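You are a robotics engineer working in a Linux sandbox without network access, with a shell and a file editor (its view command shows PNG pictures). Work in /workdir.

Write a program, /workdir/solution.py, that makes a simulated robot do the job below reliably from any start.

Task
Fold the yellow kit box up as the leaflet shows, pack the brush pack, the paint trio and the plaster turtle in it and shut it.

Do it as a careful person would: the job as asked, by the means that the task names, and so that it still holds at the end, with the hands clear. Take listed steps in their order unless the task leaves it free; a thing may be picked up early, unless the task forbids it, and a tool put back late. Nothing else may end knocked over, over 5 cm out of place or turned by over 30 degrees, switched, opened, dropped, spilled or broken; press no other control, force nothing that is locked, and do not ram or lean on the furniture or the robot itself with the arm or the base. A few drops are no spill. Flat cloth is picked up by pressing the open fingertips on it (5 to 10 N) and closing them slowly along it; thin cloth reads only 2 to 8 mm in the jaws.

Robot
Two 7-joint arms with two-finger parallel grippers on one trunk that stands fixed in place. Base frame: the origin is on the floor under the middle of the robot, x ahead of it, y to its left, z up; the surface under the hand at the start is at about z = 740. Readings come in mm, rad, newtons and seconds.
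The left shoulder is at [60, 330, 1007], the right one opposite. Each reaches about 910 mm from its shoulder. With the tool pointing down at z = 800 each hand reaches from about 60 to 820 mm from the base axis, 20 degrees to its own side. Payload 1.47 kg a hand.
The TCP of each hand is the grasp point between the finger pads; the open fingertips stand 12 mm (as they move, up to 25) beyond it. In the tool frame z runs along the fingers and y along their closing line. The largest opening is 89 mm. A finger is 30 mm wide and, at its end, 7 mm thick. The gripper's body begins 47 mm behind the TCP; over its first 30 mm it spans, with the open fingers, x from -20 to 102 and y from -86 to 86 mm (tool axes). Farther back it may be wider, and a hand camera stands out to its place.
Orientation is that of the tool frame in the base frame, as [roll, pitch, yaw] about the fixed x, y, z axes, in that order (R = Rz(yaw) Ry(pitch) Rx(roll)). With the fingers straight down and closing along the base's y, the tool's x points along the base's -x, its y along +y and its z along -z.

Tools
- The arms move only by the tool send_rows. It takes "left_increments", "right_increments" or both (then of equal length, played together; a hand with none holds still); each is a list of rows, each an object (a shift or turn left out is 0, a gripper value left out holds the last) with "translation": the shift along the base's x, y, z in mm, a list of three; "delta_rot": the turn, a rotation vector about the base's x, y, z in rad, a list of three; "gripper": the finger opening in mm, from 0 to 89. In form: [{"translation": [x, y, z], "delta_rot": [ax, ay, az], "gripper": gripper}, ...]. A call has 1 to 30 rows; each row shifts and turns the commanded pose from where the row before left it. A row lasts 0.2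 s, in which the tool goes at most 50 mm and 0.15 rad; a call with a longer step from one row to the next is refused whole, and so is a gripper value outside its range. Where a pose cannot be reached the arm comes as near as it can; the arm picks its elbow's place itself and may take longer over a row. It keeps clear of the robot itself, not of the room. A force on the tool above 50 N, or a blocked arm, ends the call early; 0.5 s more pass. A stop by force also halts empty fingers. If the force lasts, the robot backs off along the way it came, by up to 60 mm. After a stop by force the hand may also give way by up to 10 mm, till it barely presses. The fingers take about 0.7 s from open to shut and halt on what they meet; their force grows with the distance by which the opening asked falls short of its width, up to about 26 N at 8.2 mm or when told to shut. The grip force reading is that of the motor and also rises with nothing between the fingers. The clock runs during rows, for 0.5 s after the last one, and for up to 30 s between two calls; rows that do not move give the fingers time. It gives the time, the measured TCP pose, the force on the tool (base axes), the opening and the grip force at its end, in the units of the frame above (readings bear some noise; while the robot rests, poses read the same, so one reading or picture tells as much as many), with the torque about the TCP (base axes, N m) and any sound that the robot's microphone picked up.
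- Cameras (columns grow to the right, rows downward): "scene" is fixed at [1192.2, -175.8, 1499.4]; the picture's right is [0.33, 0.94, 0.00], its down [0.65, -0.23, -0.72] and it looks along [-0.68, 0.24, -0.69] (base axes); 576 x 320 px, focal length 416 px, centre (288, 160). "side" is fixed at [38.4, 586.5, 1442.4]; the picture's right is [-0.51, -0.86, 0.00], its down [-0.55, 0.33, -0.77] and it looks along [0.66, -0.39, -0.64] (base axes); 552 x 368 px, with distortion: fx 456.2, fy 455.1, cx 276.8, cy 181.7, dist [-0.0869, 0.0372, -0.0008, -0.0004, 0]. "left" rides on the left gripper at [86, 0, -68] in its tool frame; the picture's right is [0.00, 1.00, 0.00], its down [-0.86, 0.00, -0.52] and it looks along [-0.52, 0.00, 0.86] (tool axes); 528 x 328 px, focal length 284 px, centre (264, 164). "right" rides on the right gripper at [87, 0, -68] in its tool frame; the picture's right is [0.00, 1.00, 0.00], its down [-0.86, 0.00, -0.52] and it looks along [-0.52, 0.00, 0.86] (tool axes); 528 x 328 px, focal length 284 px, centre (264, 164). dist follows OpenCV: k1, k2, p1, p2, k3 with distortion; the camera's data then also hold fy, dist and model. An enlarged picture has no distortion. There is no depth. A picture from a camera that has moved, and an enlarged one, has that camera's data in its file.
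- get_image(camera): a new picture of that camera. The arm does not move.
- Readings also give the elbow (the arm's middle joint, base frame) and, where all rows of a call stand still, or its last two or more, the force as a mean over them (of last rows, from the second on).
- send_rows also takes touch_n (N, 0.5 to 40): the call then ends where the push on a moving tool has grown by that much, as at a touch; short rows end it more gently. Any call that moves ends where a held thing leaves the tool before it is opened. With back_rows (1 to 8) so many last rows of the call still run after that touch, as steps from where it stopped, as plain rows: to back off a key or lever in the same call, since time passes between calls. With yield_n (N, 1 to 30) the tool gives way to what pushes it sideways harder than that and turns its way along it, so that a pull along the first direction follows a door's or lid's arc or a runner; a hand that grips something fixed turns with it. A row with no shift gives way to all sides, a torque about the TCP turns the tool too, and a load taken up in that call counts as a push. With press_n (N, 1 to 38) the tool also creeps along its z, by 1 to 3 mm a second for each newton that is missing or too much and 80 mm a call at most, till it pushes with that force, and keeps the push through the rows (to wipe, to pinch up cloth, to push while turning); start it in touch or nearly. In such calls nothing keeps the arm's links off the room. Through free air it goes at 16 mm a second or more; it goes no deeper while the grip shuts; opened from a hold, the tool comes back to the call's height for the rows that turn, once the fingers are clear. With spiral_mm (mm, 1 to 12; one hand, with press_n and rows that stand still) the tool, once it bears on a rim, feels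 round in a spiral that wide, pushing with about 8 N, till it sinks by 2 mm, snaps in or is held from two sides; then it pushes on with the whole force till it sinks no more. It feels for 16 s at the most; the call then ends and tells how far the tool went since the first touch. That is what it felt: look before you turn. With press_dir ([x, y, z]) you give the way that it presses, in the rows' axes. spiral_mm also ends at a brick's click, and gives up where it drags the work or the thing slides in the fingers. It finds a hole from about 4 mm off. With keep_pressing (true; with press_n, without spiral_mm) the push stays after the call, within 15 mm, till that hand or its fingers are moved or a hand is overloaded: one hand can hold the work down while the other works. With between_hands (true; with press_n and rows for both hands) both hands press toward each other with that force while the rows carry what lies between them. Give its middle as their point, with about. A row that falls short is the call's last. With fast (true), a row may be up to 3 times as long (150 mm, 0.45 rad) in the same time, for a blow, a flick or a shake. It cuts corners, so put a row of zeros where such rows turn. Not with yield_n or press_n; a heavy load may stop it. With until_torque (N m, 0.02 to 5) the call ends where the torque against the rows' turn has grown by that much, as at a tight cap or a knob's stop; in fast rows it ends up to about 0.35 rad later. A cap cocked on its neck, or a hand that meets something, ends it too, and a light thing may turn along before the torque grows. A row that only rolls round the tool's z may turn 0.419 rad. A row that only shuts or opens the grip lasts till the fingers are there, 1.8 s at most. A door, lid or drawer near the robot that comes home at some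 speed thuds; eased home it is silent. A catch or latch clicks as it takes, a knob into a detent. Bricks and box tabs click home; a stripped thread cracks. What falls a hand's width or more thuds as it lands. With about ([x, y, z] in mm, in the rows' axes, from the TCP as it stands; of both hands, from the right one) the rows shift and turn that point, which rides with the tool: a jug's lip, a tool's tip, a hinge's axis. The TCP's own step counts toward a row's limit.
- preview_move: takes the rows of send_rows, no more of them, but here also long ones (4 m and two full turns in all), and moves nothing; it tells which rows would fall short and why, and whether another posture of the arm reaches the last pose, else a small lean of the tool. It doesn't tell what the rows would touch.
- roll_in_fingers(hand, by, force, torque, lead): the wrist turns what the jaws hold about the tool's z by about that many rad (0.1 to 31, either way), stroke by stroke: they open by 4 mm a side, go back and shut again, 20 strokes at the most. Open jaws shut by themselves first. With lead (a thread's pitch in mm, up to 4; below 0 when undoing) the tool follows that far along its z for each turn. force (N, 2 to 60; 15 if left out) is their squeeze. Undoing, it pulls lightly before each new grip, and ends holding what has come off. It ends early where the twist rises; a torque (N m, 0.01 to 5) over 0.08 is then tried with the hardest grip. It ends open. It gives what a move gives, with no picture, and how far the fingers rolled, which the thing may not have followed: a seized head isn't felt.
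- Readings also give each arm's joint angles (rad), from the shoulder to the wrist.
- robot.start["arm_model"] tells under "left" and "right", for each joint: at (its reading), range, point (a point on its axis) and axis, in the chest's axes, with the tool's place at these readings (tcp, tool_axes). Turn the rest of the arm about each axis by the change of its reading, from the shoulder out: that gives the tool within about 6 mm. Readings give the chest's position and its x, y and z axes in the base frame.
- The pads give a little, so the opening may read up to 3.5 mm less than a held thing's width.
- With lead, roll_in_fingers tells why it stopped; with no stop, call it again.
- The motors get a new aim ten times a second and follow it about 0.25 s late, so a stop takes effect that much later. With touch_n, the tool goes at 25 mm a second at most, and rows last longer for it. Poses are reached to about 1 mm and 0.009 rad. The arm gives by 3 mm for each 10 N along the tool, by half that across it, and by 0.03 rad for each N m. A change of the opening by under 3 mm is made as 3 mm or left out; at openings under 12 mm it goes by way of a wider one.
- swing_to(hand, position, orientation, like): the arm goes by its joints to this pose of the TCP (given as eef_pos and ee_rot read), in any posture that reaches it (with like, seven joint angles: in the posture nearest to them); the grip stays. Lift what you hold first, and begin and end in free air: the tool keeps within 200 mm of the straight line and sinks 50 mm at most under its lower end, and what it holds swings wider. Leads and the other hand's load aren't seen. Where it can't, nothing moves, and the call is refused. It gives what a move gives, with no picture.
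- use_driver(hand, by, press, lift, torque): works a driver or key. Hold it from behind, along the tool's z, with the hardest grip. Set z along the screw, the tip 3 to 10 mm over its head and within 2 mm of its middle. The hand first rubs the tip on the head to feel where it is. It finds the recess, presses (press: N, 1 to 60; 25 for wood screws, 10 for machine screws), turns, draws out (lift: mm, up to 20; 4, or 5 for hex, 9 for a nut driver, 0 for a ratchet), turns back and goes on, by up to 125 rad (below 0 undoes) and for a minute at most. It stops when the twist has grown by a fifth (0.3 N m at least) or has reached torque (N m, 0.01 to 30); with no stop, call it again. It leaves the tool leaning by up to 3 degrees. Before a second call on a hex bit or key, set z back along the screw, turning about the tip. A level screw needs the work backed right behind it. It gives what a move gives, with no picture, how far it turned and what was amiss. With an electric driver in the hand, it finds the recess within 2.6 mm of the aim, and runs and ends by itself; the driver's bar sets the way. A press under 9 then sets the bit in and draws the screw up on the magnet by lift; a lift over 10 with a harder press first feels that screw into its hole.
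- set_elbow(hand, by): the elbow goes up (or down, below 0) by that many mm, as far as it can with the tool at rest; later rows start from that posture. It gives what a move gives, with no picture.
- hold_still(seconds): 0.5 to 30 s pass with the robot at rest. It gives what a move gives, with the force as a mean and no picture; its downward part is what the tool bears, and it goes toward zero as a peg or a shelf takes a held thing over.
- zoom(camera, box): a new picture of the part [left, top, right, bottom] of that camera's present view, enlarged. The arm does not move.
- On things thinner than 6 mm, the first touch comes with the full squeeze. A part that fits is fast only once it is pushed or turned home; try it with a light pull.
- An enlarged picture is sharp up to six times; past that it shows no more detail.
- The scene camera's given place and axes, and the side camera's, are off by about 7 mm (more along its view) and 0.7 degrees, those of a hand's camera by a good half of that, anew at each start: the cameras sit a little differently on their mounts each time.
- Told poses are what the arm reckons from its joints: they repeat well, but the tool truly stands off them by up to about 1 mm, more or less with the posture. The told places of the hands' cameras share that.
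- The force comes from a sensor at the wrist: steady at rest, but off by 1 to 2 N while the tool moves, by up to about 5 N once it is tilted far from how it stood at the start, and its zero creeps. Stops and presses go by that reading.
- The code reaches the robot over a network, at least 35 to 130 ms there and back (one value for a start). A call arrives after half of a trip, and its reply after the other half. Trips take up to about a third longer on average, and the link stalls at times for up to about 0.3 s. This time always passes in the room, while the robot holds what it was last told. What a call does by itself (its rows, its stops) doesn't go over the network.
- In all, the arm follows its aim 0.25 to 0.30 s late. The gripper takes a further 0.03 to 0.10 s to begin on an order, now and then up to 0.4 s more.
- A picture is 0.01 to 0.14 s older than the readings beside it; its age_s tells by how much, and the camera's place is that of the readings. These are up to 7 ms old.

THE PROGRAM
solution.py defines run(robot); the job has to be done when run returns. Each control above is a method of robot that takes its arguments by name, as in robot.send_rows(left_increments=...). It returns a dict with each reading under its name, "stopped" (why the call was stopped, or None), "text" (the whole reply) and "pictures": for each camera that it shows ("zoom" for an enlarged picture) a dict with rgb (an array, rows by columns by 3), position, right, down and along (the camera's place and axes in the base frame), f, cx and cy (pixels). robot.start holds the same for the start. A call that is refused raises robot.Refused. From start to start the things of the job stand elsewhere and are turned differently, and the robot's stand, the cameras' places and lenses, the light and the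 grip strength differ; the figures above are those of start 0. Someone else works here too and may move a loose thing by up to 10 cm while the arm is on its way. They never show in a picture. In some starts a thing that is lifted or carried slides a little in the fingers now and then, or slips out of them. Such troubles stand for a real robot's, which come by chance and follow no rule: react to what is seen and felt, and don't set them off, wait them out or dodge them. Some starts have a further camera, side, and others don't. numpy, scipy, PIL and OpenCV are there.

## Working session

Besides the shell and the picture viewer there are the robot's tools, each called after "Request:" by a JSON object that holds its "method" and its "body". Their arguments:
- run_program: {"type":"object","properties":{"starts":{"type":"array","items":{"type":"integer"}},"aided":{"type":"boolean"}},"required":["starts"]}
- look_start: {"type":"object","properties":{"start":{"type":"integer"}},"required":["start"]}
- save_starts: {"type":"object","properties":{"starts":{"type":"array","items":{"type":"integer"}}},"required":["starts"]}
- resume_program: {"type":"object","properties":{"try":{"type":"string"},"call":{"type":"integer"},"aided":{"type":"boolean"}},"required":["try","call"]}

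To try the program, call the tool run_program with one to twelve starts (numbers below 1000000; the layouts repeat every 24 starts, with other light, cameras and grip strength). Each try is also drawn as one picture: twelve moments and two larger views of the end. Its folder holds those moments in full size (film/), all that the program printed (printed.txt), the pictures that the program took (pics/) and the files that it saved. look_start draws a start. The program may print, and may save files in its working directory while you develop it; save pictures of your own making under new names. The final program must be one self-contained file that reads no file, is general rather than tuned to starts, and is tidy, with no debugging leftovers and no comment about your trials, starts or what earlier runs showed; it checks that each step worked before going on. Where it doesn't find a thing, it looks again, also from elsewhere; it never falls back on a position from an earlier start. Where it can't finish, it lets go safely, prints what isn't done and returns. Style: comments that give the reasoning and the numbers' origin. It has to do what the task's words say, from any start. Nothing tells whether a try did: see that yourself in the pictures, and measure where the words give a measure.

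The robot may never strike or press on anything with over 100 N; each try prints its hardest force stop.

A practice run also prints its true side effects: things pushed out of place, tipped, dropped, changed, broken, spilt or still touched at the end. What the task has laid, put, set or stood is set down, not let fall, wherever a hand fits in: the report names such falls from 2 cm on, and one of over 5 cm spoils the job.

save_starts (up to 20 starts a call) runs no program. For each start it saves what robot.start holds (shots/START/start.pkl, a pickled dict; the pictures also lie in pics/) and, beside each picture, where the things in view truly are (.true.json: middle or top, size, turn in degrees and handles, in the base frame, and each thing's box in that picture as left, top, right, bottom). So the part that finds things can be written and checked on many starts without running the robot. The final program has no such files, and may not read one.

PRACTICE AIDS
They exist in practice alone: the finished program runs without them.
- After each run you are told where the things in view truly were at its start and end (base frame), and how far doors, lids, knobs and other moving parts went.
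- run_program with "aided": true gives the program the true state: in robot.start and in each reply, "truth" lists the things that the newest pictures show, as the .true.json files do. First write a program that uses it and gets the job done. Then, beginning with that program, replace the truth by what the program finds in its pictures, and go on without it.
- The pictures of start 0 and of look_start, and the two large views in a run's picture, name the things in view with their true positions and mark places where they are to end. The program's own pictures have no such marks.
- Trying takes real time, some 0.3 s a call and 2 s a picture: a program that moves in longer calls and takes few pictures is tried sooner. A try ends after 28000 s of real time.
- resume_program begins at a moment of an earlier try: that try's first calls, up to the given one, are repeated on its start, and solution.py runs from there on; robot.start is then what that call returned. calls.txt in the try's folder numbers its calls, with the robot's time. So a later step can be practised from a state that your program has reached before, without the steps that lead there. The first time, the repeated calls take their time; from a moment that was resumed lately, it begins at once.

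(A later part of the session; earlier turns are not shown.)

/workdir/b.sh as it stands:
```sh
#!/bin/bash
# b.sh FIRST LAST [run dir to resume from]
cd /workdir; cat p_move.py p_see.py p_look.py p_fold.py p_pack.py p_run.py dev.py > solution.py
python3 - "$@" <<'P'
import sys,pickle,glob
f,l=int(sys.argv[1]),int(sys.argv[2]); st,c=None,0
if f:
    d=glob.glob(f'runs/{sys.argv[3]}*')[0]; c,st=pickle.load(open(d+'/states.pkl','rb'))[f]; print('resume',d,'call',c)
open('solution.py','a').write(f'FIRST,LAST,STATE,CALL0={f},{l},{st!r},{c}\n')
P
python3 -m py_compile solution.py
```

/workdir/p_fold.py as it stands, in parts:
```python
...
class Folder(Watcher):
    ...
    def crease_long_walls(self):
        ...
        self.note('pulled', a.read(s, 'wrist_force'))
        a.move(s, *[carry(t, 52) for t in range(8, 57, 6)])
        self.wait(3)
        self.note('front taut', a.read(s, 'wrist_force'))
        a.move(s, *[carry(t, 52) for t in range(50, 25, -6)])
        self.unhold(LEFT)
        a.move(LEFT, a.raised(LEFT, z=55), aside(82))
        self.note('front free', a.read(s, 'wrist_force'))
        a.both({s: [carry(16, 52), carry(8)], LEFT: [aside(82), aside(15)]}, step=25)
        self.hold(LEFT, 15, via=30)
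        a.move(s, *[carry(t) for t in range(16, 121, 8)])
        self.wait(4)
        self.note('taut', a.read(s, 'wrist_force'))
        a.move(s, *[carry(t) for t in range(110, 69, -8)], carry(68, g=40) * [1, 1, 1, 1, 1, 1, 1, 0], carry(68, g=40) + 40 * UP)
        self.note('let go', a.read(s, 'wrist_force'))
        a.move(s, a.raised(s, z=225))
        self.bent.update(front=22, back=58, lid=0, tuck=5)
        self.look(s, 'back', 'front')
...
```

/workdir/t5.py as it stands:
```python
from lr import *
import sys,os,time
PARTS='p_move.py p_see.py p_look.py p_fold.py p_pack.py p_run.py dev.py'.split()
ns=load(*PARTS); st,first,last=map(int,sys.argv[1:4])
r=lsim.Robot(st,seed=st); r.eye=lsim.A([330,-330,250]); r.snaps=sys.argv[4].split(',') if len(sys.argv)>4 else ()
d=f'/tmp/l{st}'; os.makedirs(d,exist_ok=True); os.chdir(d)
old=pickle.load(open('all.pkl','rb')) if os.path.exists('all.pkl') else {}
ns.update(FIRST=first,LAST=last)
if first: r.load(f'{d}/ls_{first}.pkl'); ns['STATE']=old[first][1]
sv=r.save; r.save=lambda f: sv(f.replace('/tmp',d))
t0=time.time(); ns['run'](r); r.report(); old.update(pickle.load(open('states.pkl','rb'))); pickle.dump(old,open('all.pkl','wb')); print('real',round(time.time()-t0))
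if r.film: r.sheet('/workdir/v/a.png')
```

```bash
cd /workdir; ls -d /tmp/l*/ ; ls /tmp/l17 /tmp/l0 2>/dev/null | tr '\n' ' '; d=$(ls -d /tmp/l[0-9]*/ls_3.pkl | head -1); st=$(echo $d | sed 's/[^0-9]*\([0-9]*\).*/\1/'); echo $st; timeout 550 python3 t5.py $st 3 3 "pulled,front taut,front free,taut,let go,behind"; cut -c1-170 /tmp/l$st/notes.txt
```

```text
/tmp/l10/
/tmp/l16/
10
DONE t 211.88000000064764
t=212 calls=52 pics=3 maxF=32 minarm=(np.float64(35.28762771376404), 'fing', 'fing', 12) hits= {}
real 28
== 3 raising the front and back walls (call 0)
4 t126 hold [-3.9  3.1 31.4] [ 0.4 -0.8 -0.8] |  box=672,-5,0,-2,0.1
6 t128 seen [672.8  -5.1  -2.4] ERR[0.1 0.3 0. ] moved[ 0.5 -0.   0.2] tuck=1 n=238 stray=0.000 |  box=673,-5,0,-2,0.1
8 t131 down 0.6 [-1.  -1.1  5.5] |  box=673,-6,0,-2,0.1
9 t132 at edge -0.1 [-10.3   1.8   6. ] |  box=673,-6,-0,-2,0.1
10 t136 lifting [-0.2  0.  -0.2] | tuck=24 box=674,-5,0,-2,0.1
12 t139 stood [-2.1  0.5  0.3] | tuck=76 box=674,-5,0,-2,0.1
13 t141 pinched [ 1.5  0.8 -1.1] 1.4819772762440089 | tuck=78 box=674,-5,0,-2,0.1
19 t149 hold [-3.6  4.3 29.6] [ 0.2 -0.4 -0.9] | back=4 lid=5 tuck=70 box=509,-2,0,-0,0.5
19 t149 pulled [-1.3  1.5  0. ] | back=4 lid=5 tuck=70 box=509,-2,0,-0,0.5
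21 t154 front taut [-0.6  2.7  0.8] | front=50 back=7 lid=4 tuck=25 box=527,-2,40,-0,49.9
24 t158 front free [-0.2 -0.  -0.1] | front=23 back=3 lid=3 tuck=53 box=514,-2,20,0,22.9
28 t162 hold [-3.3  4.4 29.1] [ 0.2 -0.6 -0.9] | front=23 back=4 lid=5 tuck=70 box=509,-2,0,-0,0.1
30 t169 taut [-0.7 -0.7  1.5] | front=23 back=106 lid=22 tuck=-33 box=510,-3,0,0,0.2
31 t172 let go [-0.2  0.2 -0.1] | front=23 back=53 lid=8 tuck=11 box=510,-3,-0,0,0.1
34 t174 seen [510.3  -3.1   0.3] ERR[-0.   0.2  0. ] moved[ 0.3 -3.1  0.3] back=48 front=23 tuck=9 lid=7 n=211 stray=0.000 | front=23 back=48 lid=7 tuck=10 box=510,-3,0,0
35 t179 behind [ 0.1 -0.1  0.1] | front=23 back=46 lid=7 tuck=10 box=510,-4,0,0,0.1
37 t183 over 3.0 [-5.  -1.9 11.1] | front=23 back=149 lid=10 tuck=7 Lbe=-6 Rbe=-6 box=511,-4,-0,1,0.0
38 t184 over 2.0 [-8.9 -3.1 16. ] | front=23 back=150 lid=10 tuck=7 Lbe=-7 Rbe=-7 box=511,-4,-0,1,0.0
39 t184 over 1.4 [-10.   -3.6  19.7] | front=23 back=150 lid=10 tuck=7 Lbe=-8 Rbe=-8 box=511,-4,-0,1,0.0
40 t189 overbent [-10.1  -3.7  18.9] | front=23 back=151 lid=10 tuck=7 Lbe=-10 Rbe=-10 box=512,-4,-0,1,0.0
41 t192 back done [-0.2  0.1 -0. ] | front=23 back=93 lid=9 tuck=7 box=512,-5,-0,1,0.0
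44 t198 over 5.7 [ 2.9 -1.9  8.9] | front=149 back=90 lid=9 tuck=7 Lfe=-7 Rfe=-5 box=512,-5,-0,1,0.0
45 t199 over 4.7 [ 1.8 -3.2 13.3] | front=150 back=90 lid=9 tuck=7 Lfe=-8 Rfe=-6 box=512,-5,-0,1,0.0
46 t200 over 4.1 [ 1.9 -3.6 17.4] | front=150 back=90 lid=9 tuck=7 Lfe=-8 Rfe=-7 box=512,-5,-0,1,0.1
47 t205 overbent [ 2.5 -3.5 16.5] | front=150 back=90 lid=8 tuck=7 Lfe=-9 Rfe=-8 box=512,-5,-0,1,0.1
48 t207 front done | front=92 back=89 lid=8 tuck=7 box=512,-5,-0,1,0.0
50 t209 seen [511.9  -4.6   1.1] ERR[-0.2  0.3  0.1] moved[ 1.7 -1.6  0.8] front=92 back=89 tuck=8 lid=8 n=206 stray=0.000 | front=92 back=89 lid=8 tuck=7 box=512,-5,0,1,
```

```bash
cd /workdir; sed -i 's/LEFT: \[aside(82), aside(15)\]}, step=25)/LEFT: [aside(82), aside(0)]}, step=25)/; s/self.hold(LEFT, 15, via=30)/self.hold(LEFT, 0, 137, via=30)/' p_fold.py; grep -n "ERR\[ *-\?10.7" -B2 -A1 runs/061_start72/notes.txt | cut -c1-200; ./b.sh 0 12
```

```text
137-261 t459 palm -5.6 0 [-4.9  0.  32.1] 6.8 click, click | front=90 back=87 Lfe=90 Lbe=89 Lo=90 Lt=91 Li=89 Rfe=89 Rbe=78 box=502,5,0,3,0
138-264 t463 locked click, click | front=90 back=87 Lfe=90 Lbe=90 Lo=90 Lt=95 Li=85 Rfe=89 Rbe=78 box=502,5,0,3,0
139:267 t467 seen [491.3   4.4   2.5] ERR[-10.7  -0.6  -0.5] moved[-8.7 -1.8  0.9] Rfe=90 Rbe=89 front=81 back=98 tuck=-3 lid=-10 n=73 stray=0.008 | front=90 back=87 Rfe=89 Rbe=78 box=502,5,0,3,0
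140-== 6 locking the second side wall (call 269)
```

Request:
{"method": "run_program", "body": {"starts": [76,78,79,80,83,101,105,112], "aided": true}}

```text
start 76: the program ran to its end; ended at 224 s after 134 calls; force stops 0; side effects: none; picture: runs/063_start76/film.png
truly, at the start (base frame, mm): yellow kit box middle [510.0, -16.0, 741.0], turned -129.0 degrees; brush pack middle [445.0, -342.0, 748.0], turned 70.0 degrees; yellow kit box inside top [513.0, -18.0, 742.0], turned -129.0 degrees; paint trio middle [587.0, -387.0, 749.0], turned 108.0 degrees; plaster turtle middle [535.0, 275.0, 749.0], turned 120.0 degrees; yellow kit box front wall middle [448.0, 34.0, 741.0], turned to 0.0 degrees (shut 90.0, open 0.0); yellow kit box left front ear middle [518.0, 120.0, 741.0], turned to -0.0 degrees (shut 90.0, open 0.0); yellow kit box left outer wall middle [584.0, 77.0, 741.0], turned to -0.0 degrees (shut 90.0, open 0.0); yellow kit box right front ear middle [379.0, -53.0, 741.0], turned to -0.0 degrees (shut 90.0, open 0.0); yellow kit box left wall top middle [603.0, 101.0, 741.0], turned to 0.0 degrees (shut 90.0, open 0.0); yellow kit box left inner wall middle [622.0, 124.0, 741.0], turned to 0.0 degrees (shut 90.0, open 0.0); yellow kit box back wall middle [572.0, -66.0, 741.0], turned to -0.0 degrees (shut 90.0, open 0.0); yellow kit box right outer wall middle [435.0, -109.0, 741.0], turned to -0.0 degrees (shut 90.0, open 0.0); yellow kit box left back ear middle [640.0, 22.0, 741.0], turned to 0.0 degrees (shut 90.0, open 0.0); yellow kit box right wall top middle [416.0, -132.0, 741.0], turned to 0.0 degrees (shut 90.0, open 0.0); yellow kit box right inner wall middle [397.0, -155.0, 741.0], turned to 0.0 degrees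 (shut 90.0, open 0.0)
truly, at the end (base frame, mm): yellow kit box middle [475.0, 49.0, 741.0], turned -130.0 degrees; brush pack middle [470.0, -308.0, 748.0], turned -180.0 degrees; yellow kit box inside top [478.0, 47.0, 742.0], turned -130.0 degrees; paint trio middle [587.0, -387.0, 749.0], turned 108.0 degrees; plaster turtle middle [548.0, 329.0, 749.0], turned -179.0 degrees; yellow kit box left outer wall middle [552.0, 140.0, 741.0], turned to -0.0 degrees (shut 90.0, open 0.0); yellow kit box left wall top middle [572.0, 163.0, 741.0], turned to 0.5 degrees (shut 90.0, open 0.0); yellow kit box left inner wall middle [591.0, 186.0, 741.0], turned to 0.0 degrees (shut 90.0, open 0.0); yellow kit box right lid wing middle [530.0, -133.0, 741.0], turned to 0.3 degrees (shut 90.0, open 0.0); yellow kit box lid middle [596.0, -54.0, 741.0], turned to -0.0 degrees (shut 90.0, open 0.0); yellow kit box tuck flap middle [654.0, -103.0, 741.0], turned to 0.3 degrees (shut 90.0, open 0.0); yellow kit box left back ear middle [607.0, 83.0, 741.0], turned to 0.1 degrees (shut 90.0, open 0.0); yellow kit box left front ear middle [487.0, 185.0, 741.0], turned to 0.1 degrees (shut 90.0, open 0.0); yellow kit box back wall middle [536.0, -3.0, 741.0], turned to -0.0 degrees (shut 90.0, open 0.0); yellow kit box right back ear middle [463.0, -86.0, 741.0], turned to 0.2 degrees (shut 90.0, open 0.0); yellow kit box front wall middle [414.0, 101.0, 741.0], turned to 0.1 degrees (shut 90.0, open 0.0)
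truly, parts that move: yellow kit box front wall turns from 90 (shut) to 0 (open) degrees: 0 at the start, 0 to 0.1 on the way, 0.1 at the end; yellow kit box left front ear turns from 90 (shut) to 0 (open) degrees: -0 at the start, -0.1 to 0.1 on the way, 0.1 at the end; yellow kit box left outer wall turns from 90 (shut) to 0 (open) degrees: -0 at the start, -0.1 to 0.2 on the way, -0 at the end; yellow kit box right front ear turns from 90 (shut) to 0 (open) degrees: -0 at the start, -0 to 0.2 on the way, 0.2 at the end; yellow kit box left wall top turns from 90 (shut) to 0 (open) degrees: 0 at the start, 0 to 0.5 on the way, 0.5 at the end; yellow kit box left inner wall turns from 90 (shut) to 0 (open) degrees: 0 at the start, 0 to 0 on the way, 0 at the end; yellow kit box back wall turns from 90 (shut) to 0 (open) degrees: -0 at the start, -0.1 to -0 on the way, -0 at the end; yellow kit box right outer wall turns from 90 (shut) to 0 (open) degrees: -0 at the start, -0 to -0 on the way, 0 at the end
ERR 2 squaring the blank ['align:657'] Trouble('the blank does not come square')

start 78: the program ran to its end; ended at 750 s after 406 calls; force stops 0; side effects: none; picture: runs/063_start78/film.png
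truly, at the start (base frame, mm): yellow kit box middle [582.0, 88.0, 741.0], turned -146.0 degrees; brush pack middle [726.0, -296.0, 748.0], turned -91.0 degrees; yellow kit box inside top [584.0, 85.0, 742.0], turned -146.0 degrees; paint trio middle [599.0, -296.0, 749.0], turned 166.0 degrees; plaster turtle middle [617.0, 304.0, 749.0], turned 31.0 degrees; yellow kit box right inner wall middle [433.0, -12.0, 741.0], turned to 0.0 degrees (shut 90.0, open 0.0); yellow kit box right front ear middle [446.0, 91.0, 741.0], turned to -0.0 degrees (shut 90.0, open 0.0); yellow kit box right lid wing middle [586.0, -103.0, 741.0], turned to 0.0 degrees (shut 90.0, open 0.0); yellow kit box right back ear middle [534.0, -39.0, 741.0], turned to 0.0 degrees (shut 90.0, open 0.0); yellow kit box front wall middle [537.0, 154.0, 741.0], turned to 0.0 degrees (shut 90.0, open 0.0); yellow kit box right wall top middle [458.0, 4.0, 741.0], turned to 0.0 degrees (shut 90.0, open 0.0); yellow kit box right outer wall middle [483.0, 21.0, 741.0], turned to -0.0 degrees (shut 90.0, open 0.0); yellow kit box left front ear middle [630.0, 215.0, 741.0], turned to -0.0 degrees (shut 90.0, open 0.0); yellow kit box lid middle [671.0, -44.0, 741.0], turned to -0.0 degrees (shut 90.0, open 0.0); yellow kit box back wall middle [627.0, 22.0, 741.0], turned to -0.0 degrees (shut 90.0, open 0.0); yellow kit box tuck flap middle [713.0, -106.0, 741.0], turned to -0.0 degrees (shut 90.0, open 0.0)
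truly, at the end (base frame, mm): yellow kit box middle [486.0, -4.0, 741.0], turned 90.0 degrees; brush pack middle [510.0, 11.0, 750.0], turned -90.0 degrees; yellow kit box inside top [482.0, -4.0, 742.0], turned 90.0 degrees; paint trio middle [476.0, -60.0, 751.0], turned 173.0 degrees; plaster turtle middle [464.0, 11.0, 751.0], turned 178.0 degrees; yellow kit box left wall top middle [486.0, -93.0, 797.0], turned to 94.7 degrees (shut 90.0, open 0.0); yellow kit box right wall top middle [486.0, 85.0, 797.0], turned to 89.4 degrees (shut 90.0, open 0.0); yellow kit box left outer wall middle [486.0, -95.0, 769.0], turned to 89.6 degrees (shut 90.0, open 0.0); yellow kit box left back ear middle [458.0, -93.0, 767.0], turned to 89.5 degrees (shut 90.0, open 0.0); yellow kit box left inner wall middle [486.0, -90.0, 769.0], turned to 84.9 degrees (shut 90.0, open 0.0); yellow kit box left lid wing middle [487.0, -86.0, 774.0], turned to 90.7 degrees (shut 90.0, open 0.0); yellow kit box left front ear middle [516.0, -93.0, 768.0], turned to 89.5 degrees (shut 90.0, open 0.0); yellow kit box right outer wall middle [486.0, 87.0, 769.0], turned to 89.5 degrees (shut 90.0, open 0.0); yellow kit box right back ear middle [457.0, 85.0, 767.0], turned to 89.5 degrees (shut 90.0, open 0.0); yellow kit box right inner wall middle [486.0, 82.0, 770.0], turned to 90.7 degrees (shut 90.0, open 0.0); yellow kit box right lid wing middle [487.0, 79.0, 774.0], turned to 90.0 degrees (shut 90.0, open 0.0)
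truly, parts that move: yellow kit box right inner wall turns from 90 (shut) to 0 (open) degrees: 0 at the start, 0 to 95 on the way, 90.7 at the end; yellow kit box right front ear turns from 90 (shut) to 0 (open) degrees: -0 at the start, -29.8 to 156.5 on the way, 89.5 at the end; yellow kit box right lid wing turns from 90 (shut) to 0 (open) degrees: 0 at the start, -0.2 to 158.1 on the way, 90 at the end; yellow kit box right back ear turns from 90 (shut) to 0 (open) degrees: 0 at the start, -32 to 160.2 on the way, 89.5 at the end; yellow kit box front wall turns from 90 (shut) to 0 (open) degrees: 0 at the start, -0.3 to 153.8 on the way, 89.1 at the end; yellow kit box right wall top turns from 90 (shut) to 0 (open) degrees: 0 at the start, -2 to 101.5 on the way, 89.4 at the end; yellow kit box right outer wall turns from 90 (shut) to 0 (open) degrees: -0 at the start, -0.1 to 90.5 on the way, 89.5 at the end; yellow kit box left front ear turns from 90 (shut) to 0 (open) degrees: -0 at the start, -29.8 to 157.8 on the way, 89.5 at the end
DONE t 750.0

start 79: the program ran to its end; ended at 716 s after 397 calls; force stops 0; side effects: none; picture: runs/063_start79/film.png
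truly, at the start (base frame, mm): yellow kit box middle [548.0, 30.0, 741.0], turned -126.0 degrees; brush pack middle [501.0, -236.0, 748.0], turned 145.0 degrees; yellow kit box inside top [551.0, 28.0, 742.0], turned -126.0 degrees; paint trio middle [691.0, -254.0, 749.0], turned 29.0 degrees; plaster turtle middle [553.0, 285.0, 749.0], turned 145.0 degrees; yellow kit box right lid wing middle [618.0, -147.0, 741.0], turned to 0.0 degrees (shut 90.0, open 0.0); yellow kit box right back ear middle [547.0, -106.0, 741.0], turned to 0.0 degrees (shut 90.0, open 0.0); yellow kit box right inner wall middle [444.0, -115.0, 741.0], turned to 0.0 degrees (shut 90.0, open 0.0); yellow kit box right wall top middle [461.0, -91.0, 741.0], turned to 0.0 degrees (shut 90.0, open 0.0); yellow kit box right outer wall middle [479.0, -66.0, 741.0], turned to -0.0 degrees (shut 90.0, open 0.0); yellow kit box front wall middle [483.0, 77.0, 741.0], turned to 0.0 degrees (shut 90.0, open 0.0); yellow kit box left front ear middle [549.0, 166.0, 741.0], turned to -0.0 degrees (shut 90.0, open 0.0); yellow kit box lid middle [677.0, -62.0, 741.0], turned to -0.0 degrees (shut 90.0, open 0.0); yellow kit box right front ear middle [420.0, -14.0, 741.0], turned to -0.0 degrees (shut 90.0, open 0.0); yellow kit box tuck flap middle [739.0, -106.0, 741.0], turned to -0.0 degrees (shut 90.0, open 0.0); yellow kit box back wall middle [613.0, -16.0, 741.0], turned to -0.0 degrees (shut 90.0, open 0.0)
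truly, at the end (base frame, mm): yellow kit box middle [509.0, -1.0, 741.0], turned 92.0 degrees; brush pack middle [532.0, 15.0, 750.0], turned 92.0 degrees; yellow kit box inside top [505.0, -2.0, 742.0], turned 92.0 degrees; paint trio middle [499.0, -56.0, 751.0], turned -4.0 degrees; plaster turtle middle [487.0, 14.0, 751.0], turned -179.0 degrees; yellow kit box left wall top middle [512.0, -90.0, 797.0], turned to 93.0 degrees (shut 90.0, open 0.0); yellow kit box right wall top middle [506.0, 87.0, 797.0], turned to 90.5 degrees (shut 90.0, open 0.0); yellow kit box left back ear middle [484.0, -91.0, 767.0], turned to 89.5 degrees (shut 90.0, open 0.0); yellow kit box left outer wall middle [512.0, -92.0, 769.0], turned to 89.5 degrees (shut 90.0, open 0.0); yellow kit box right back ear middle [478.0, 86.0, 767.0], turned to 89.5 degrees (shut 90.0, open 0.0); yellow kit box left inner wall middle [512.0, -88.0, 769.0], turned to 86.7 degrees (shut 90.0, open 0.0); yellow kit box right outer wall middle [506.0, 89.0, 769.0], turned to 89.6 degrees (shut 90.0, open 0.0); yellow kit box left lid wing middle [513.0, -83.0, 774.0], turned to 91.3 degrees (shut 90.0, open 0.0); yellow kit box right lid wing middle [507.0, 82.0, 774.0], turned to 87.9 degrees (shut 90.0, open 0.0); yellow kit box right inner wall middle [506.0, 85.0, 769.0], turned to 89.7 degrees (shut 90.0, open 0.0); yellow kit box left front ear middle [542.0, -89.0, 768.0], turned to 89.5 degrees (shut 90.0, open 0.0)
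truly, parts that move: yellow kit box right lid wing turns from 90 (shut) to 0 (open) degrees: 0 at the start, -0.4 to 154.7 on the way, 87.9 at the end; yellow kit box right back ear turns from 90 (shut) to 0 (open) degrees: 0 at the start, -34.7 to 153.8 on the way, 89.5 at the end; yellow kit box right inner wall turns from 90 (shut) to 0 (open) degrees: 0 at the start, 0 to 106.2 on the way, 89.7 at the end; yellow kit box right wall top turns from 90 (shut) to 0 (open) degrees: 0 at the start, -1.8 to 100.1 on the way, 90.5 at the end; yellow kit box right outer wall turns from 90 (shut) to 0 (open) degrees: -0 at the start, -0.1 to 90.5 on the way, 89.6 at the end; yellow kit box front wall turns from 90 (shut) to 0 (open) degrees: 0 at the start, -0.5 to 154.1 on the way, 89.1 at the end; yellow kit box left front ear turns from 90 (shut) to 0 (open) degrees: -0 at the start, -30.9 to 158.4 on the way, 89.5 at the end; yellow kit box lid turns from 90 (shut) to 0 (open) degrees: -0 at the start, -3.5 to 91.1 on the way, 91 at the end
DONE t 716.0

start 80: the program ran to its end; ended at 314 s after 174 calls; force stops 0; side effects: kit box is still touched; picture: runs/063_start80/film.png
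truly, at the start (base frame, mm): yellow kit box middle [482.0, -216.0, 741.0], turned -39.0 degrees; brush pack middle [735.0, -396.0, 748.0], turned 93.0 degrees; yellow kit box inside top [485.0, -213.0, 742.0], turned -39.0 degrees; paint trio middle [643.0, -424.0, 749.0], turned 53.0 degrees; plaster turtle middle [583.0, 197.0, 749.0], turned -38.0 degrees; yellow kit box left lid wing middle [504.0, -27.0, 741.0], turned to 0.0 degrees (shut 90.0, open 0.0); yellow kit box left back ear middle [446.0, -86.0, 741.0], turned to 0.0 degrees (shut 90.0, open 0.0); yellow kit box lid middle [583.0, -93.0, 741.0], turned to -0.0 degrees (shut 90.0, open 0.0); yellow kit box left inner wall middle [343.0, -103.0, 741.0], turned to -0.0 degrees (shut 90.0, open 0.0); yellow kit box left wall top middle [367.0, -122.0, 741.0], turned to -0.0 degrees (shut 90.0, open 0.0); yellow kit box tuck flap middle [631.0, -35.0, 741.0], turned to -0.0 degrees (shut 90.0, open 0.0); yellow kit box left outer wall middle [390.0, -141.0, 741.0], turned to -0.0 degrees (shut 90.0, open 0.0); yellow kit box back wall middle [533.0, -154.0, 741.0], turned to -0.0 degrees (shut 90.0, open 0.0); yellow kit box right front ear middle [519.0, -347.0, 741.0], turned to -0.0 degrees (shut 90.0, open 0.0); yellow kit box front wall middle [432.0, -278.0, 741.0], turned to 0.0 degrees (shut 90.0, open 0.0); yellow kit box left front ear middle [347.0, -207.0, 741.0], turned to -0.0 degrees (shut 90.0, open 0.0)
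truly, at the end (base frame, mm): yellow kit box middle [510.0, 2.0, 741.0], turned 91.0 degrees; brush pack middle [735.0, -396.0, 748.0], turned 93.0 degrees; yellow kit box inside top [506.0, 2.0, 742.0], turned 91.0 degrees; paint trio middle [643.0, -424.0, 749.0], turned 53.0 degrees; plaster turtle middle [559.0, 330.0, 749.0], turned -100.0 degrees; yellow kit box left front ear middle [541.0, -86.0, 767.0], turned to 90.7 degrees (shut 90.0, open 0.0); yellow kit box left back ear middle [480.0, -87.0, 770.0], turned to 91.0 degrees (shut 90.0, open 0.0); yellow kit box left outer wall middle [513.0, -117.0, 741.0], turned to 0.0 degrees (shut 90.0, open 0.0); yellow kit box front wall middle [562.0, 3.0, 769.0], turned to 90.7 degrees (shut 90.0, open 0.0); yellow kit box back wall middle [455.0, 0.0, 769.0], turned to 84.1 degrees (shut 90.0, open 0.0); yellow kit box left wall top middle [514.0, -148.0, 741.0], turned to 0.5 degrees (shut 90.0, open 0.0); yellow kit box tuck flap middle [442.0, 0.0, 923.0], turned to 3.4 degrees (shut 90.0, open 0.0); yellow kit box right lid wing middle [446.0, 104.0, 849.0], turned to 0.7 degrees (shut 90.0, open 0.0); yellow kit box lid middle [448.0, 0.0, 847.0], turned to 0.5 degrees (shut 90.0, open 0.0); yellow kit box left lid wing middle [450.0, -103.0, 849.0], turned to 0.6 degrees (shut 90.0, open 0.0); yellow kit box left inner wall middle [514.0, -177.0, 741.0], turned to 0.0 degrees (shut 90.0, open 0.0)
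truly, parts that move: yellow kit box left lid wing turns from 90 (shut) to 0 (open) degrees: 0 at the start, -0.1 to 0.7 on the way, 0.6 at the end; yellow kit box left back ear turns from 90 (shut) to 0 (open) degrees: 0 at the start, -44.4 to 157.9 on the way, 91 at the end; yellow kit box lid turns from 90 (shut) to 0 (open) degrees: -0 at the start, -0 to 8.3 on the way, 0.5 at the end; yellow kit box left inner wall turns from 90 (shut) to 0 (open) degrees: -0 at the start, -0 to -0 on the way, 0 at the end; yellow kit box left wall top turns from 90 (shut) to 0 (open) degrees: -0 at the start, -0 to 0.6 on the way, 0.5 at the end; yellow kit box tuck flap turns from 90 (shut) to 0 (open) degrees: -0 at the start, -27.8 to 77.3 on the way, 3.4 at the end; yellow kit box left outer wall turns from 90 (shut) to 0 (open) degrees: -0 at the start, -0 to 0.1 on the way, 0 at the end; yellow kit box back wall turns from 90 (shut) to 0 (open) degrees: -0 at the start, -0.1 to 156.8 on the way, 84.1 at the end
ERR 4 folding the ears in ['fold_ears:1230', 'seat:821', 'move:154', 'both:158'] Trouble("a move was cut short (['left hand out of reach, approached as far as the arm can: row 16 (row 16: the arm would meet the other arm; short by 28.0 mm and 0.052 rad)'])")

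start 83: the program ran to its end; ended at 729 s after 419 calls; force stops 0; side effects: none; picture: runs/063_start83/film.png
truly, at the start (base frame, mm): yellow kit box middle [604.0, 106.0, 741.0], turned 117.0 degrees; brush pack middle [688.0, -213.0, 748.0], turned -84.0 degrees; yellow kit box inside top [600.0, 104.0, 742.0], turned 117.0 degrees; paint trio middle [551.0, -262.0, 749.0], turned 94.0 degrees; plaster turtle middle [438.0, 342.0, 749.0], turned 35.0 degrees; yellow kit box right inner wall middle [523.0, 266.0, 741.0], turned to 0.0 degrees (shut 90.0, open 0.0); yellow kit box right wall top middle [537.0, 239.0, 741.0], turned to 0.0 degrees (shut 90.0, open 0.0); yellow kit box right back ear middle [484.0, 170.0, 741.0], turned to 0.0 degrees (shut 90.0, open 0.0); yellow kit box right outer wall middle [550.0, 212.0, 741.0], turned to -0.0 degrees (shut 90.0, open 0.0); yellow kit box right lid wing middle [414.0, 126.0, 741.0], turned to 0.0 degrees (shut 90.0, open 0.0); yellow kit box right front ear middle [624.0, 240.0, 741.0], turned to -0.0 degrees (shut 90.0, open 0.0); yellow kit box back wall middle [532.0, 70.0, 741.0], turned to -0.0 degrees (shut 90.0, open 0.0); yellow kit box lid middle [462.0, 35.0, 741.0], turned to -0.0 degrees (shut 90.0, open 0.0); yellow kit box front wall middle [675.0, 142.0, 741.0], turned to 0.0 degrees (shut 90.0, open 0.0); yellow kit box tuck flap middle [394.0, 0.0, 741.0], turned to -0.0 degrees (shut 90.0, open 0.0); yellow kit box left back ear middle [584.0, -28.0, 741.0], turned to 0.0 degrees (shut 90.0, open 0.0)
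truly, at the end (base frame, mm): yellow kit box middle [498.0, 105.0, 741.0], turned 92.0 degrees; brush pack middle [528.0, 79.0, 750.0], turned -88.0 degrees; yellow kit box inside top [494.0, 105.0, 742.0], turned 92.0 degrees; paint trio middle [485.0, 45.0, 758.0], turned -179.0 degrees; plaster turtle middle [476.0, 118.0, 751.0], turned -178.0 degrees; yellow kit box right wall top middle [495.0, 194.0, 797.0], turned to 95.7 degrees (shut 90.0, open 0.0); yellow kit box right lid wing middle [499.0, 188.0, 783.0], turned to 88.9 degrees (shut 90.0, open 0.0); yellow kit box right back ear middle [467.0, 193.0, 767.0], turned to 89.5 degrees (shut 90.0, open 0.0); yellow kit box right outer wall middle [495.0, 196.0, 769.0], turned to 89.6 degrees (shut 90.0, open 0.0); yellow kit box right inner wall middle [496.0, 191.0, 769.0], turned to 84.5 degrees (shut 90.0, open 0.0); yellow kit box right front ear middle [525.0, 194.0, 767.0], turned to 89.5 degrees (shut 90.0, open 0.0); yellow kit box lid middle [498.0, 105.0, 804.0], turned to 81.0 degrees (shut 90.0, open 0.0); yellow kit box back wall middle [447.0, 103.0, 769.0], turned to 91.3 degrees (shut 90.0, open 0.0); yellow kit box tuck flap middle [548.0, 106.0, 786.0], turned to 97.6 degrees (shut 90.0, open 0.0); yellow kit box front wall middle [550.0, 106.0, 769.0], turned to 89.7 degrees (shut 90.0, open 0.0); yellow kit box left wall top middle [501.0, 16.0, 797.0], turned to 95.1 degrees (shut 90.0, open 0.0)
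truly, parts that move: yellow kit box right inner wall turns from 90 (shut) to 0 (open) degrees: 0 at the start, 0 to 95.1 on the way, 84.5 at the end; yellow kit box right wall top turns from 90 (shut) to 0 (open) degrees: 0 at the start, -4.6 to 100.3 on the way, 95.7 at the end; yellow kit box right back ear turns from 90 (shut) to 0 (open) degrees: 0 at the start, -37.1 to 157.1 on the way, 89.5 at the end; yellow kit box right outer wall turns from 90 (shut) to 0 (open) degrees: -0 at the start, -0.6 to 90.5 on the way, 89.6 at the end; yellow kit box right lid wing turns from 90 (shut) to 0 (open) degrees: 0 at the start, -1.4 to 157.5 on the way, 88.9 at the end; yellow kit box right front ear turns from 90 (shut) to 0 (open) degrees: -0 at the start, -27 to 159.7 on the way, 89.5 at the end; yellow kit box back wall turns from 90 (shut) to 0 (open) degrees: -0 at the start, -0.1 to 155.1 on the way, 91.3 at the end; yellow kit box lid turns from 90 (shut) to 0 (open) degrees: -0 at the start, -3.3 to 81.7 on the way, 81 at the end
DONE t 728.7

start 101: the program ran to its end; ended at 648 s after 349 calls; force stops 0; side effects: none; picture: runs/063_start101/film.png
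truly, at the start (base frame, mm): yellow kit box middle [539.0, -201.0, 741.0], turned 27.0 degrees; brush pack middle [759.0, -379.0, 748.0], turned -41.0 degrees; yellow kit box inside top [537.0, -197.0, 742.0], turned 27.0 degrees; paint trio middle [562.0, -403.0, 749.0], turned 130.0 degrees; plaster turtle middle [717.0, 131.0, 749.0], turned -1.0 degrees; yellow kit box tuck flap middle [432.0, 9.0, 741.0], turned to -0.0 degrees (shut 90.0, open 0.0); yellow kit box lid middle [467.0, -59.0, 741.0], turned to -0.0 degrees (shut 90.0, open 0.0); yellow kit box right lid wing middle [558.0, -11.0, 741.0], turned to 0.0 degrees (shut 90.0, open 0.0); yellow kit box left front ear middle [475.0, -321.0, 741.0], turned to -0.0 degrees (shut 90.0, open 0.0); yellow kit box left wall top middle [405.0, -268.0, 741.0], turned to -0.0 degrees (shut 90.0, open 0.0); yellow kit box left inner wall middle [379.0, -282.0, 741.0], turned to -0.0 degrees (shut 90.0, open 0.0); yellow kit box left outer wall middle [432.0, -254.0, 741.0], turned to -0.0 degrees (shut 90.0, open 0.0); yellow kit box left lid wing middle [374.0, -104.0, 741.0], turned to 0.0 degrees (shut 90.0, open 0.0); yellow kit box back wall middle [502.0, -129.0, 741.0], turned to -0.0 degrees (shut 90.0, open 0.0); yellow kit box left back ear middle [404.0, -181.0, 741.0], turned to 0.0 degrees (shut 90.0, open 0.0); yellow kit box right back ear middle [602.0, -81.0, 741.0], turned to 0.0 degrees (shut 90.0, open 0.0)
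truly, at the end (base frame, mm): yellow kit box middle [487.0, -4.0, 741.0], turned 90.0 degrees; brush pack middle [511.0, 10.0, 750.0], turned -90.0 degrees; yellow kit box inside top [483.0, -4.0, 742.0], turned 90.0 degrees; paint trio middle [476.0, -60.0, 751.0], turned 175.0 degrees; plaster turtle middle [468.0, 11.0, 751.0], turned -179.0 degrees; yellow kit box left wall top middle [487.0, -93.0, 797.0], turned to 95.4 degrees (shut 90.0, open 0.0); yellow kit box right wall top middle [487.0, 84.0, 797.0], turned to 95.7 degrees (shut 90.0, open 0.0); yellow kit box left back ear middle [459.0, -93.0, 767.0], turned to 89.5 degrees (shut 90.0, open 0.0); yellow kit box left outer wall middle [487.0, -95.0, 769.0], turned to 89.6 degrees (shut 90.0, open 0.0); yellow kit box left lid wing middle [488.0, -87.0, 774.0], turned to 89.7 degrees (shut 90.0, open 0.0); yellow kit box left inner wall middle [487.0, -91.0, 769.0], turned to 84.3 degrees (shut 90.0, open 0.0); yellow kit box right outer wall middle [487.0, 87.0, 769.0], turned to 89.6 degrees (shut 90.0, open 0.0); yellow kit box right back ear middle [458.0, 84.0, 767.0], turned to 89.5 degrees (shut 90.0, open 0.0); yellow kit box left front ear middle [517.0, -93.0, 768.0], turned to 89.5 degrees (shut 90.0, open 0.0); yellow kit box right inner wall middle [487.0, 82.0, 769.0], turned to 84.4 degrees (shut 90.0, open 0.0); yellow kit box right lid wing middle [488.0, 77.0, 774.0], turned to 92.2 degrees (shut 90.0, open 0.0)
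truly, parts that move: yellow kit box tuck flap turns from 90 (shut) to 0 (open) degrees: -0 at the start, -27.4 to 133.5 on the way, 88.6 at the end; yellow kit box lid turns from 90 (shut) to 0 (open) degrees: -0 at the start, -2.8 to 91.1 on the way, 91 at the end; yellow kit box right lid wing turns from 90 (shut) to 0 (open) degrees: 0 at the start, -0.2 to 161.5 on the way, 92.2 at the end; yellow kit box left front ear turns from 90 (shut) to 0 (open) degrees: -0 at the start, -29.8 to 158.8 on the way, 89.5 at the end; yellow kit box left wall top turns from 90 (shut) to 0 (open) degrees: -0 at the start, -4.4 to 99.8 on the way, 95.4 at the end; yellow kit box left inner wall turns from 90 (shut) to 0 (open) degrees: -0 at the start, -0 to 105.9 on the way, 84.3 at the end; yellow kit box left outer wall turns from 90 (shut) to 0 (open) degrees: -0 at the start, -0.1 to 90.5 on the way, 89.6 at the end; yellow kit box left lid wing turns from 90 (shut) to 0 (open) degrees: 0 at the start, 0 to 157.7 on the way, 89.7 at the end
DONE t 647.6

start 105: the program ran to its end; ended at 751 s after 398 calls; force stops 0; side effects: none; picture: runs/063_start105/film.png
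truly, at the start (base frame, mm): yellow kit box middle [532.0, -116.0, 741.0], turned -87.0 degrees; brush pack middle [695.0, -331.0, 748.0], turned 130.0 degrees; yellow kit box inside top [536.0, -116.0, 742.0], turned -87.0 degrees; paint trio middle [701.0, -184.0, 751.0], turned -114.0 degrees; plaster turtle middle [614.0, 262.0, 749.0], turned -45.0 degrees; yellow kit box left inner wall middle [523.0, 63.0, 741.0], turned to -0.0 degrees (shut 90.0, open 0.0); yellow kit box left wall top middle [524.0, 33.0, 741.0], turned to -0.0 degrees (shut 90.0, open 0.0); yellow kit box left front ear middle [448.0, -9.0, 741.0], turned to -0.0 degrees (shut 90.0, open 0.0); yellow kit box left outer wall middle [526.0, 3.0, 741.0], turned to -0.0 degrees (shut 90.0, open 0.0); yellow kit box left back ear middle [605.0, -1.0, 741.0], turned to 0.0 degrees (shut 90.0, open 0.0); yellow kit box right front ear middle [460.0, -231.0, 741.0], turned to -0.0 degrees (shut 90.0, open 0.0); yellow kit box front wall middle [453.0, -120.0, 741.0], turned to -0.0 degrees (shut 90.0, open 0.0); yellow kit box right outer wall middle [539.0, -235.0, 741.0], turned to 0.0 degrees (shut 90.0, open 0.0); yellow kit box right wall top middle [540.0, -265.0, 741.0], turned to 0.0 degrees (shut 90.0, open 0.0); yellow kit box right inner wall middle [542.0, -295.0, 741.0], turned to 0.0 degrees (shut 90.0, open 0.0); yellow kit box left lid wing middle [687.0, -4.0, 741.0], turned to 0.0 degrees (shut 90.0, open 0.0)
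truly, at the end (base frame, mm): yellow kit box middle [488.0, 2.0, 741.0], turned 91.0 degrees; brush pack middle [510.0, 21.0, 750.0], turned 91.0 degrees; yellow kit box inside top [484.0, 2.0, 742.0], turned 91.0 degrees; paint trio middle [479.0, -52.0, 751.0], turned 176.0 degrees; plaster turtle middle [466.0, 21.0, 751.0], turned -178.0 degrees; yellow kit box right wall top middle [486.0, 91.0, 797.0], turned to 95.6 degrees (shut 90.0, open 0.0); yellow kit box left wall top middle [490.0, -87.0, 797.0], turned to 95.0 degrees (shut 90.0, open 0.0); yellow kit box right outer wall middle [486.0, 93.0, 769.0], turned to 89.6 degrees (shut 90.0, open 0.0); yellow kit box right back ear middle [457.0, 90.0, 767.0], turned to 89.5 degrees (shut 90.0, open 0.0); yellow kit box left back ear middle [461.0, -87.0, 767.0], turned to 89.5 degrees (shut 90.0, open 0.0); yellow kit box left outer wall middle [490.0, -89.0, 769.0], turned to 89.6 degrees (shut 90.0, open 0.0); yellow kit box right lid wing middle [487.0, 85.0, 774.0], turned to 88.0 degrees (shut 90.0, open 0.0); yellow kit box right inner wall middle [486.0, 88.0, 769.0], turned to 84.5 degrees (shut 90.0, open 0.0); yellow kit box left inner wall middle [490.0, -84.0, 769.0], turned to 84.6 degrees (shut 90.0, open 0.0); yellow kit box left lid wing middle [490.0, -80.0, 774.0], turned to 92.5 degrees (shut 90.0, open 0.0); yellow kit box right front ear middle [516.0, 91.0, 768.0], turned to 89.5 degrees (shut 90.0, open 0.0)
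truly, parts that move: yellow kit box left inner wall turns from 90 (shut) to 0 (open) degrees: -0 at the start, -0 to 105.2 on the way, 84.6 at the end; yellow kit box left wall top turns from 90 (shut) to 0 (open) degrees: -0 at the start, -2.2 to 102 on the way, 95 at the end; yellow kit box left front ear turns from 90 (shut) to 0 (open) degrees: -0 at the start, -32.7 to 156.9 on the way, 89.5 at the end; yellow kit box left outer wall turns from 90 (shut) to 0 (open) degrees: -0 at the start, -0.1 to 90.5 on the way, 89.6 at the end; yellow kit box left back ear turns from 90 (shut) to 0 (open) degrees: 0 at the start, -35.1 to 162.2 on the way, 89.5 at the end; yellow kit box right front ear turns from 90 (shut) to 0 (open) degrees: -0 at the start, -32.7 to 157.7 on the way, 89.5 at the end; yellow kit box front wall turns from 90 (shut) to 0 (open) degrees: -0 at the start, -0 to 154.5 on the way, 89.1 at the end; yellow kit box right outer wall turns from 90 (shut) to 0 (open) degrees: 0 at the start, -0.1 to 90.5 on the way, 89.6 at the end
DONE t 750.9

start 112: the program ran to its end; ended at 127 s after 83 calls; force stops 1, the hardest at 50 N; side effects: kit box front is still touched; kit box right front ear is still touched; kit box lid is still touched; picture: runs/063_start112/film.png
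truly, at the start (base frame, mm): yellow kit box middle [406.0, -30.0, 741.0], turned -116.0 degrees; brush pack middle [619.0, -242.0, 748.0], turned 68.0 degrees; yellow kit box inside top [410.0, -32.0, 742.0], turned -116.0 degrees; paint trio middle [474.0, -299.0, 749.0], turned -92.0 degrees; plaster turtle middle [383.0, 315.0, 749.0], turned -20.0 degrees; yellow kit box left inner wall middle [486.0, 130.0, 741.0], turned to 0.0 degrees (shut 90.0, open 0.0); yellow kit box left wall top middle [473.0, 104.0, 741.0], turned to 0.0 degrees (shut 90.0, open 0.0); yellow kit box left front ear middle [386.0, 104.0, 741.0], turned to -0.0 degrees (shut 90.0, open 0.0); yellow kit box left outer wall middle [459.0, 77.0, 741.0], turned to -0.0 degrees (shut 90.0, open 0.0); yellow kit box left back ear middle [526.0, 35.0, 741.0], turned to 0.0 degrees (shut 90.0, open 0.0); yellow kit box right back ear middle [427.0, -164.0, 741.0], turned to 0.0 degrees (shut 90.0, open 0.0); yellow kit box front wall middle [335.0, 5.0, 741.0], turned to 0.0 degrees (shut 90.0, open 0.0); yellow kit box right inner wall middle [327.0, -190.0, 741.0], turned to 0.0 degrees (shut 90.0, open 0.0); yellow kit box right wall top middle [340.0, -164.0, 741.0], turned to 0.0 degrees (shut 90.0, open 0.0); yellow kit box right outer wall middle [353.0, -137.0, 741.0], turned to -0.0 degrees (shut 90.0, open 0.0); yellow kit box right lid wing middle [504.0, -194.0, 741.0], turned to 0.0 degrees (shut 90.0, open 0.0)
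truly, at the end (base frame, mm): yellow kit box middle [435.0, 37.0, 741.0], turned 159.0 degrees; brush pack middle [561.0, -436.0, 748.0], turned -180.0 degrees; yellow kit box inside top [434.0, 33.0, 742.0], turned 159.0 degrees; paint trio middle [556.0, -359.0, 749.0], turned 0.0 degrees; plaster turtle middle [383.0, 315.0, 749.0], turned -20.0 degrees; yellow kit box left lid wing middle [476.0, -150.0, 741.0], turned to 0.0 degrees (shut 90.0, open 0.0); yellow kit box right front ear middle [359.0, 149.0, 741.0], turned to -0.0 degrees (shut 90.0, open 0.0); yellow kit box lid middle [380.0, -112.0, 741.0], turned to 0.1 degrees (shut 90.0, open 0.0); yellow kit box left back ear middle [512.0, -76.0, 741.0], turned to 0.2 degrees (shut 90.0, open 0.0); yellow kit box front wall middle [463.0, 111.0, 741.0], turned to 0.0 degrees (shut 90.0, open 0.0); yellow kit box right outer wall middle [324.0, 78.0, 741.0], turned to 0.0 degrees (shut 90.0, open 0.0); yellow kit box tuck flap middle [353.0, -183.0, 741.0], turned to 0.3 degrees (shut 90.0, open 0.0); yellow kit box right wall top middle [295.0, 89.0, 741.0], turned to -0.1 degrees (shut 90.0, open 0.0); yellow kit box back wall middle [407.0, -39.0, 741.0], turned to -0.1 degrees (shut 90.0, open 0.0); yellow kit box right inner wall middle [268.0, 99.0, 741.0], turned to 0.1 degrees (shut 90.0, open 0.0); yellow kit box left outer wall middle [547.0, -5.0, 741.0], turned to -0.0 degrees (shut 90.0, open 0.0)
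truly, parts that move: yellow kit box left inner wall turns from 90 (shut) to 0 (open) degrees: 0 at the start, 0 to 0 on the way, -0 at the end; yellow kit box left wall top turns from 90 (shut) to 0 (open) degrees: 0 at the start, 0 to 0.2 on the way, 0.2 at the end; yellow kit box left front ear turns from 90 (shut) to 0 (open) degrees: -0 at the start, -0.1 to 0.1 on the way, -0 at the end; yellow kit box left outer wall turns from 90 (shut) to 0 (open) degrees: -0 at the start, -0 to -0 on the way, -0 at the end; yellow kit box left back ear turns from 90 (shut) to 0 (open) degrees: 0 at the start, 0 to 0.2 on the way, 0.2 at the end; yellow kit box right back ear turns from 90 (shut) to 0 (open) degrees: 0 at the start, 0 to 0.2 on the way, 0.2 at the end; yellow kit box front wall turns from 90 (shut) to 0 (open) degrees: 0 at the start, 0 to 0.1 on the way, 0 at the end; yellow kit box right inner wall turns from 90 (shut) to 0 (open) degrees: 0 at the start, 0 to 0.2 on the way, 0.1 at the end
ERR 2 squaring the blank ['align:655', 'stroke:685', 'both:158'] Trouble('a move was cut short (stopped in row 8 (left hand): the force on the tool passed its limit at 50 N (the readings are from after the stop); the commanded pose is now the measured one)')
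```

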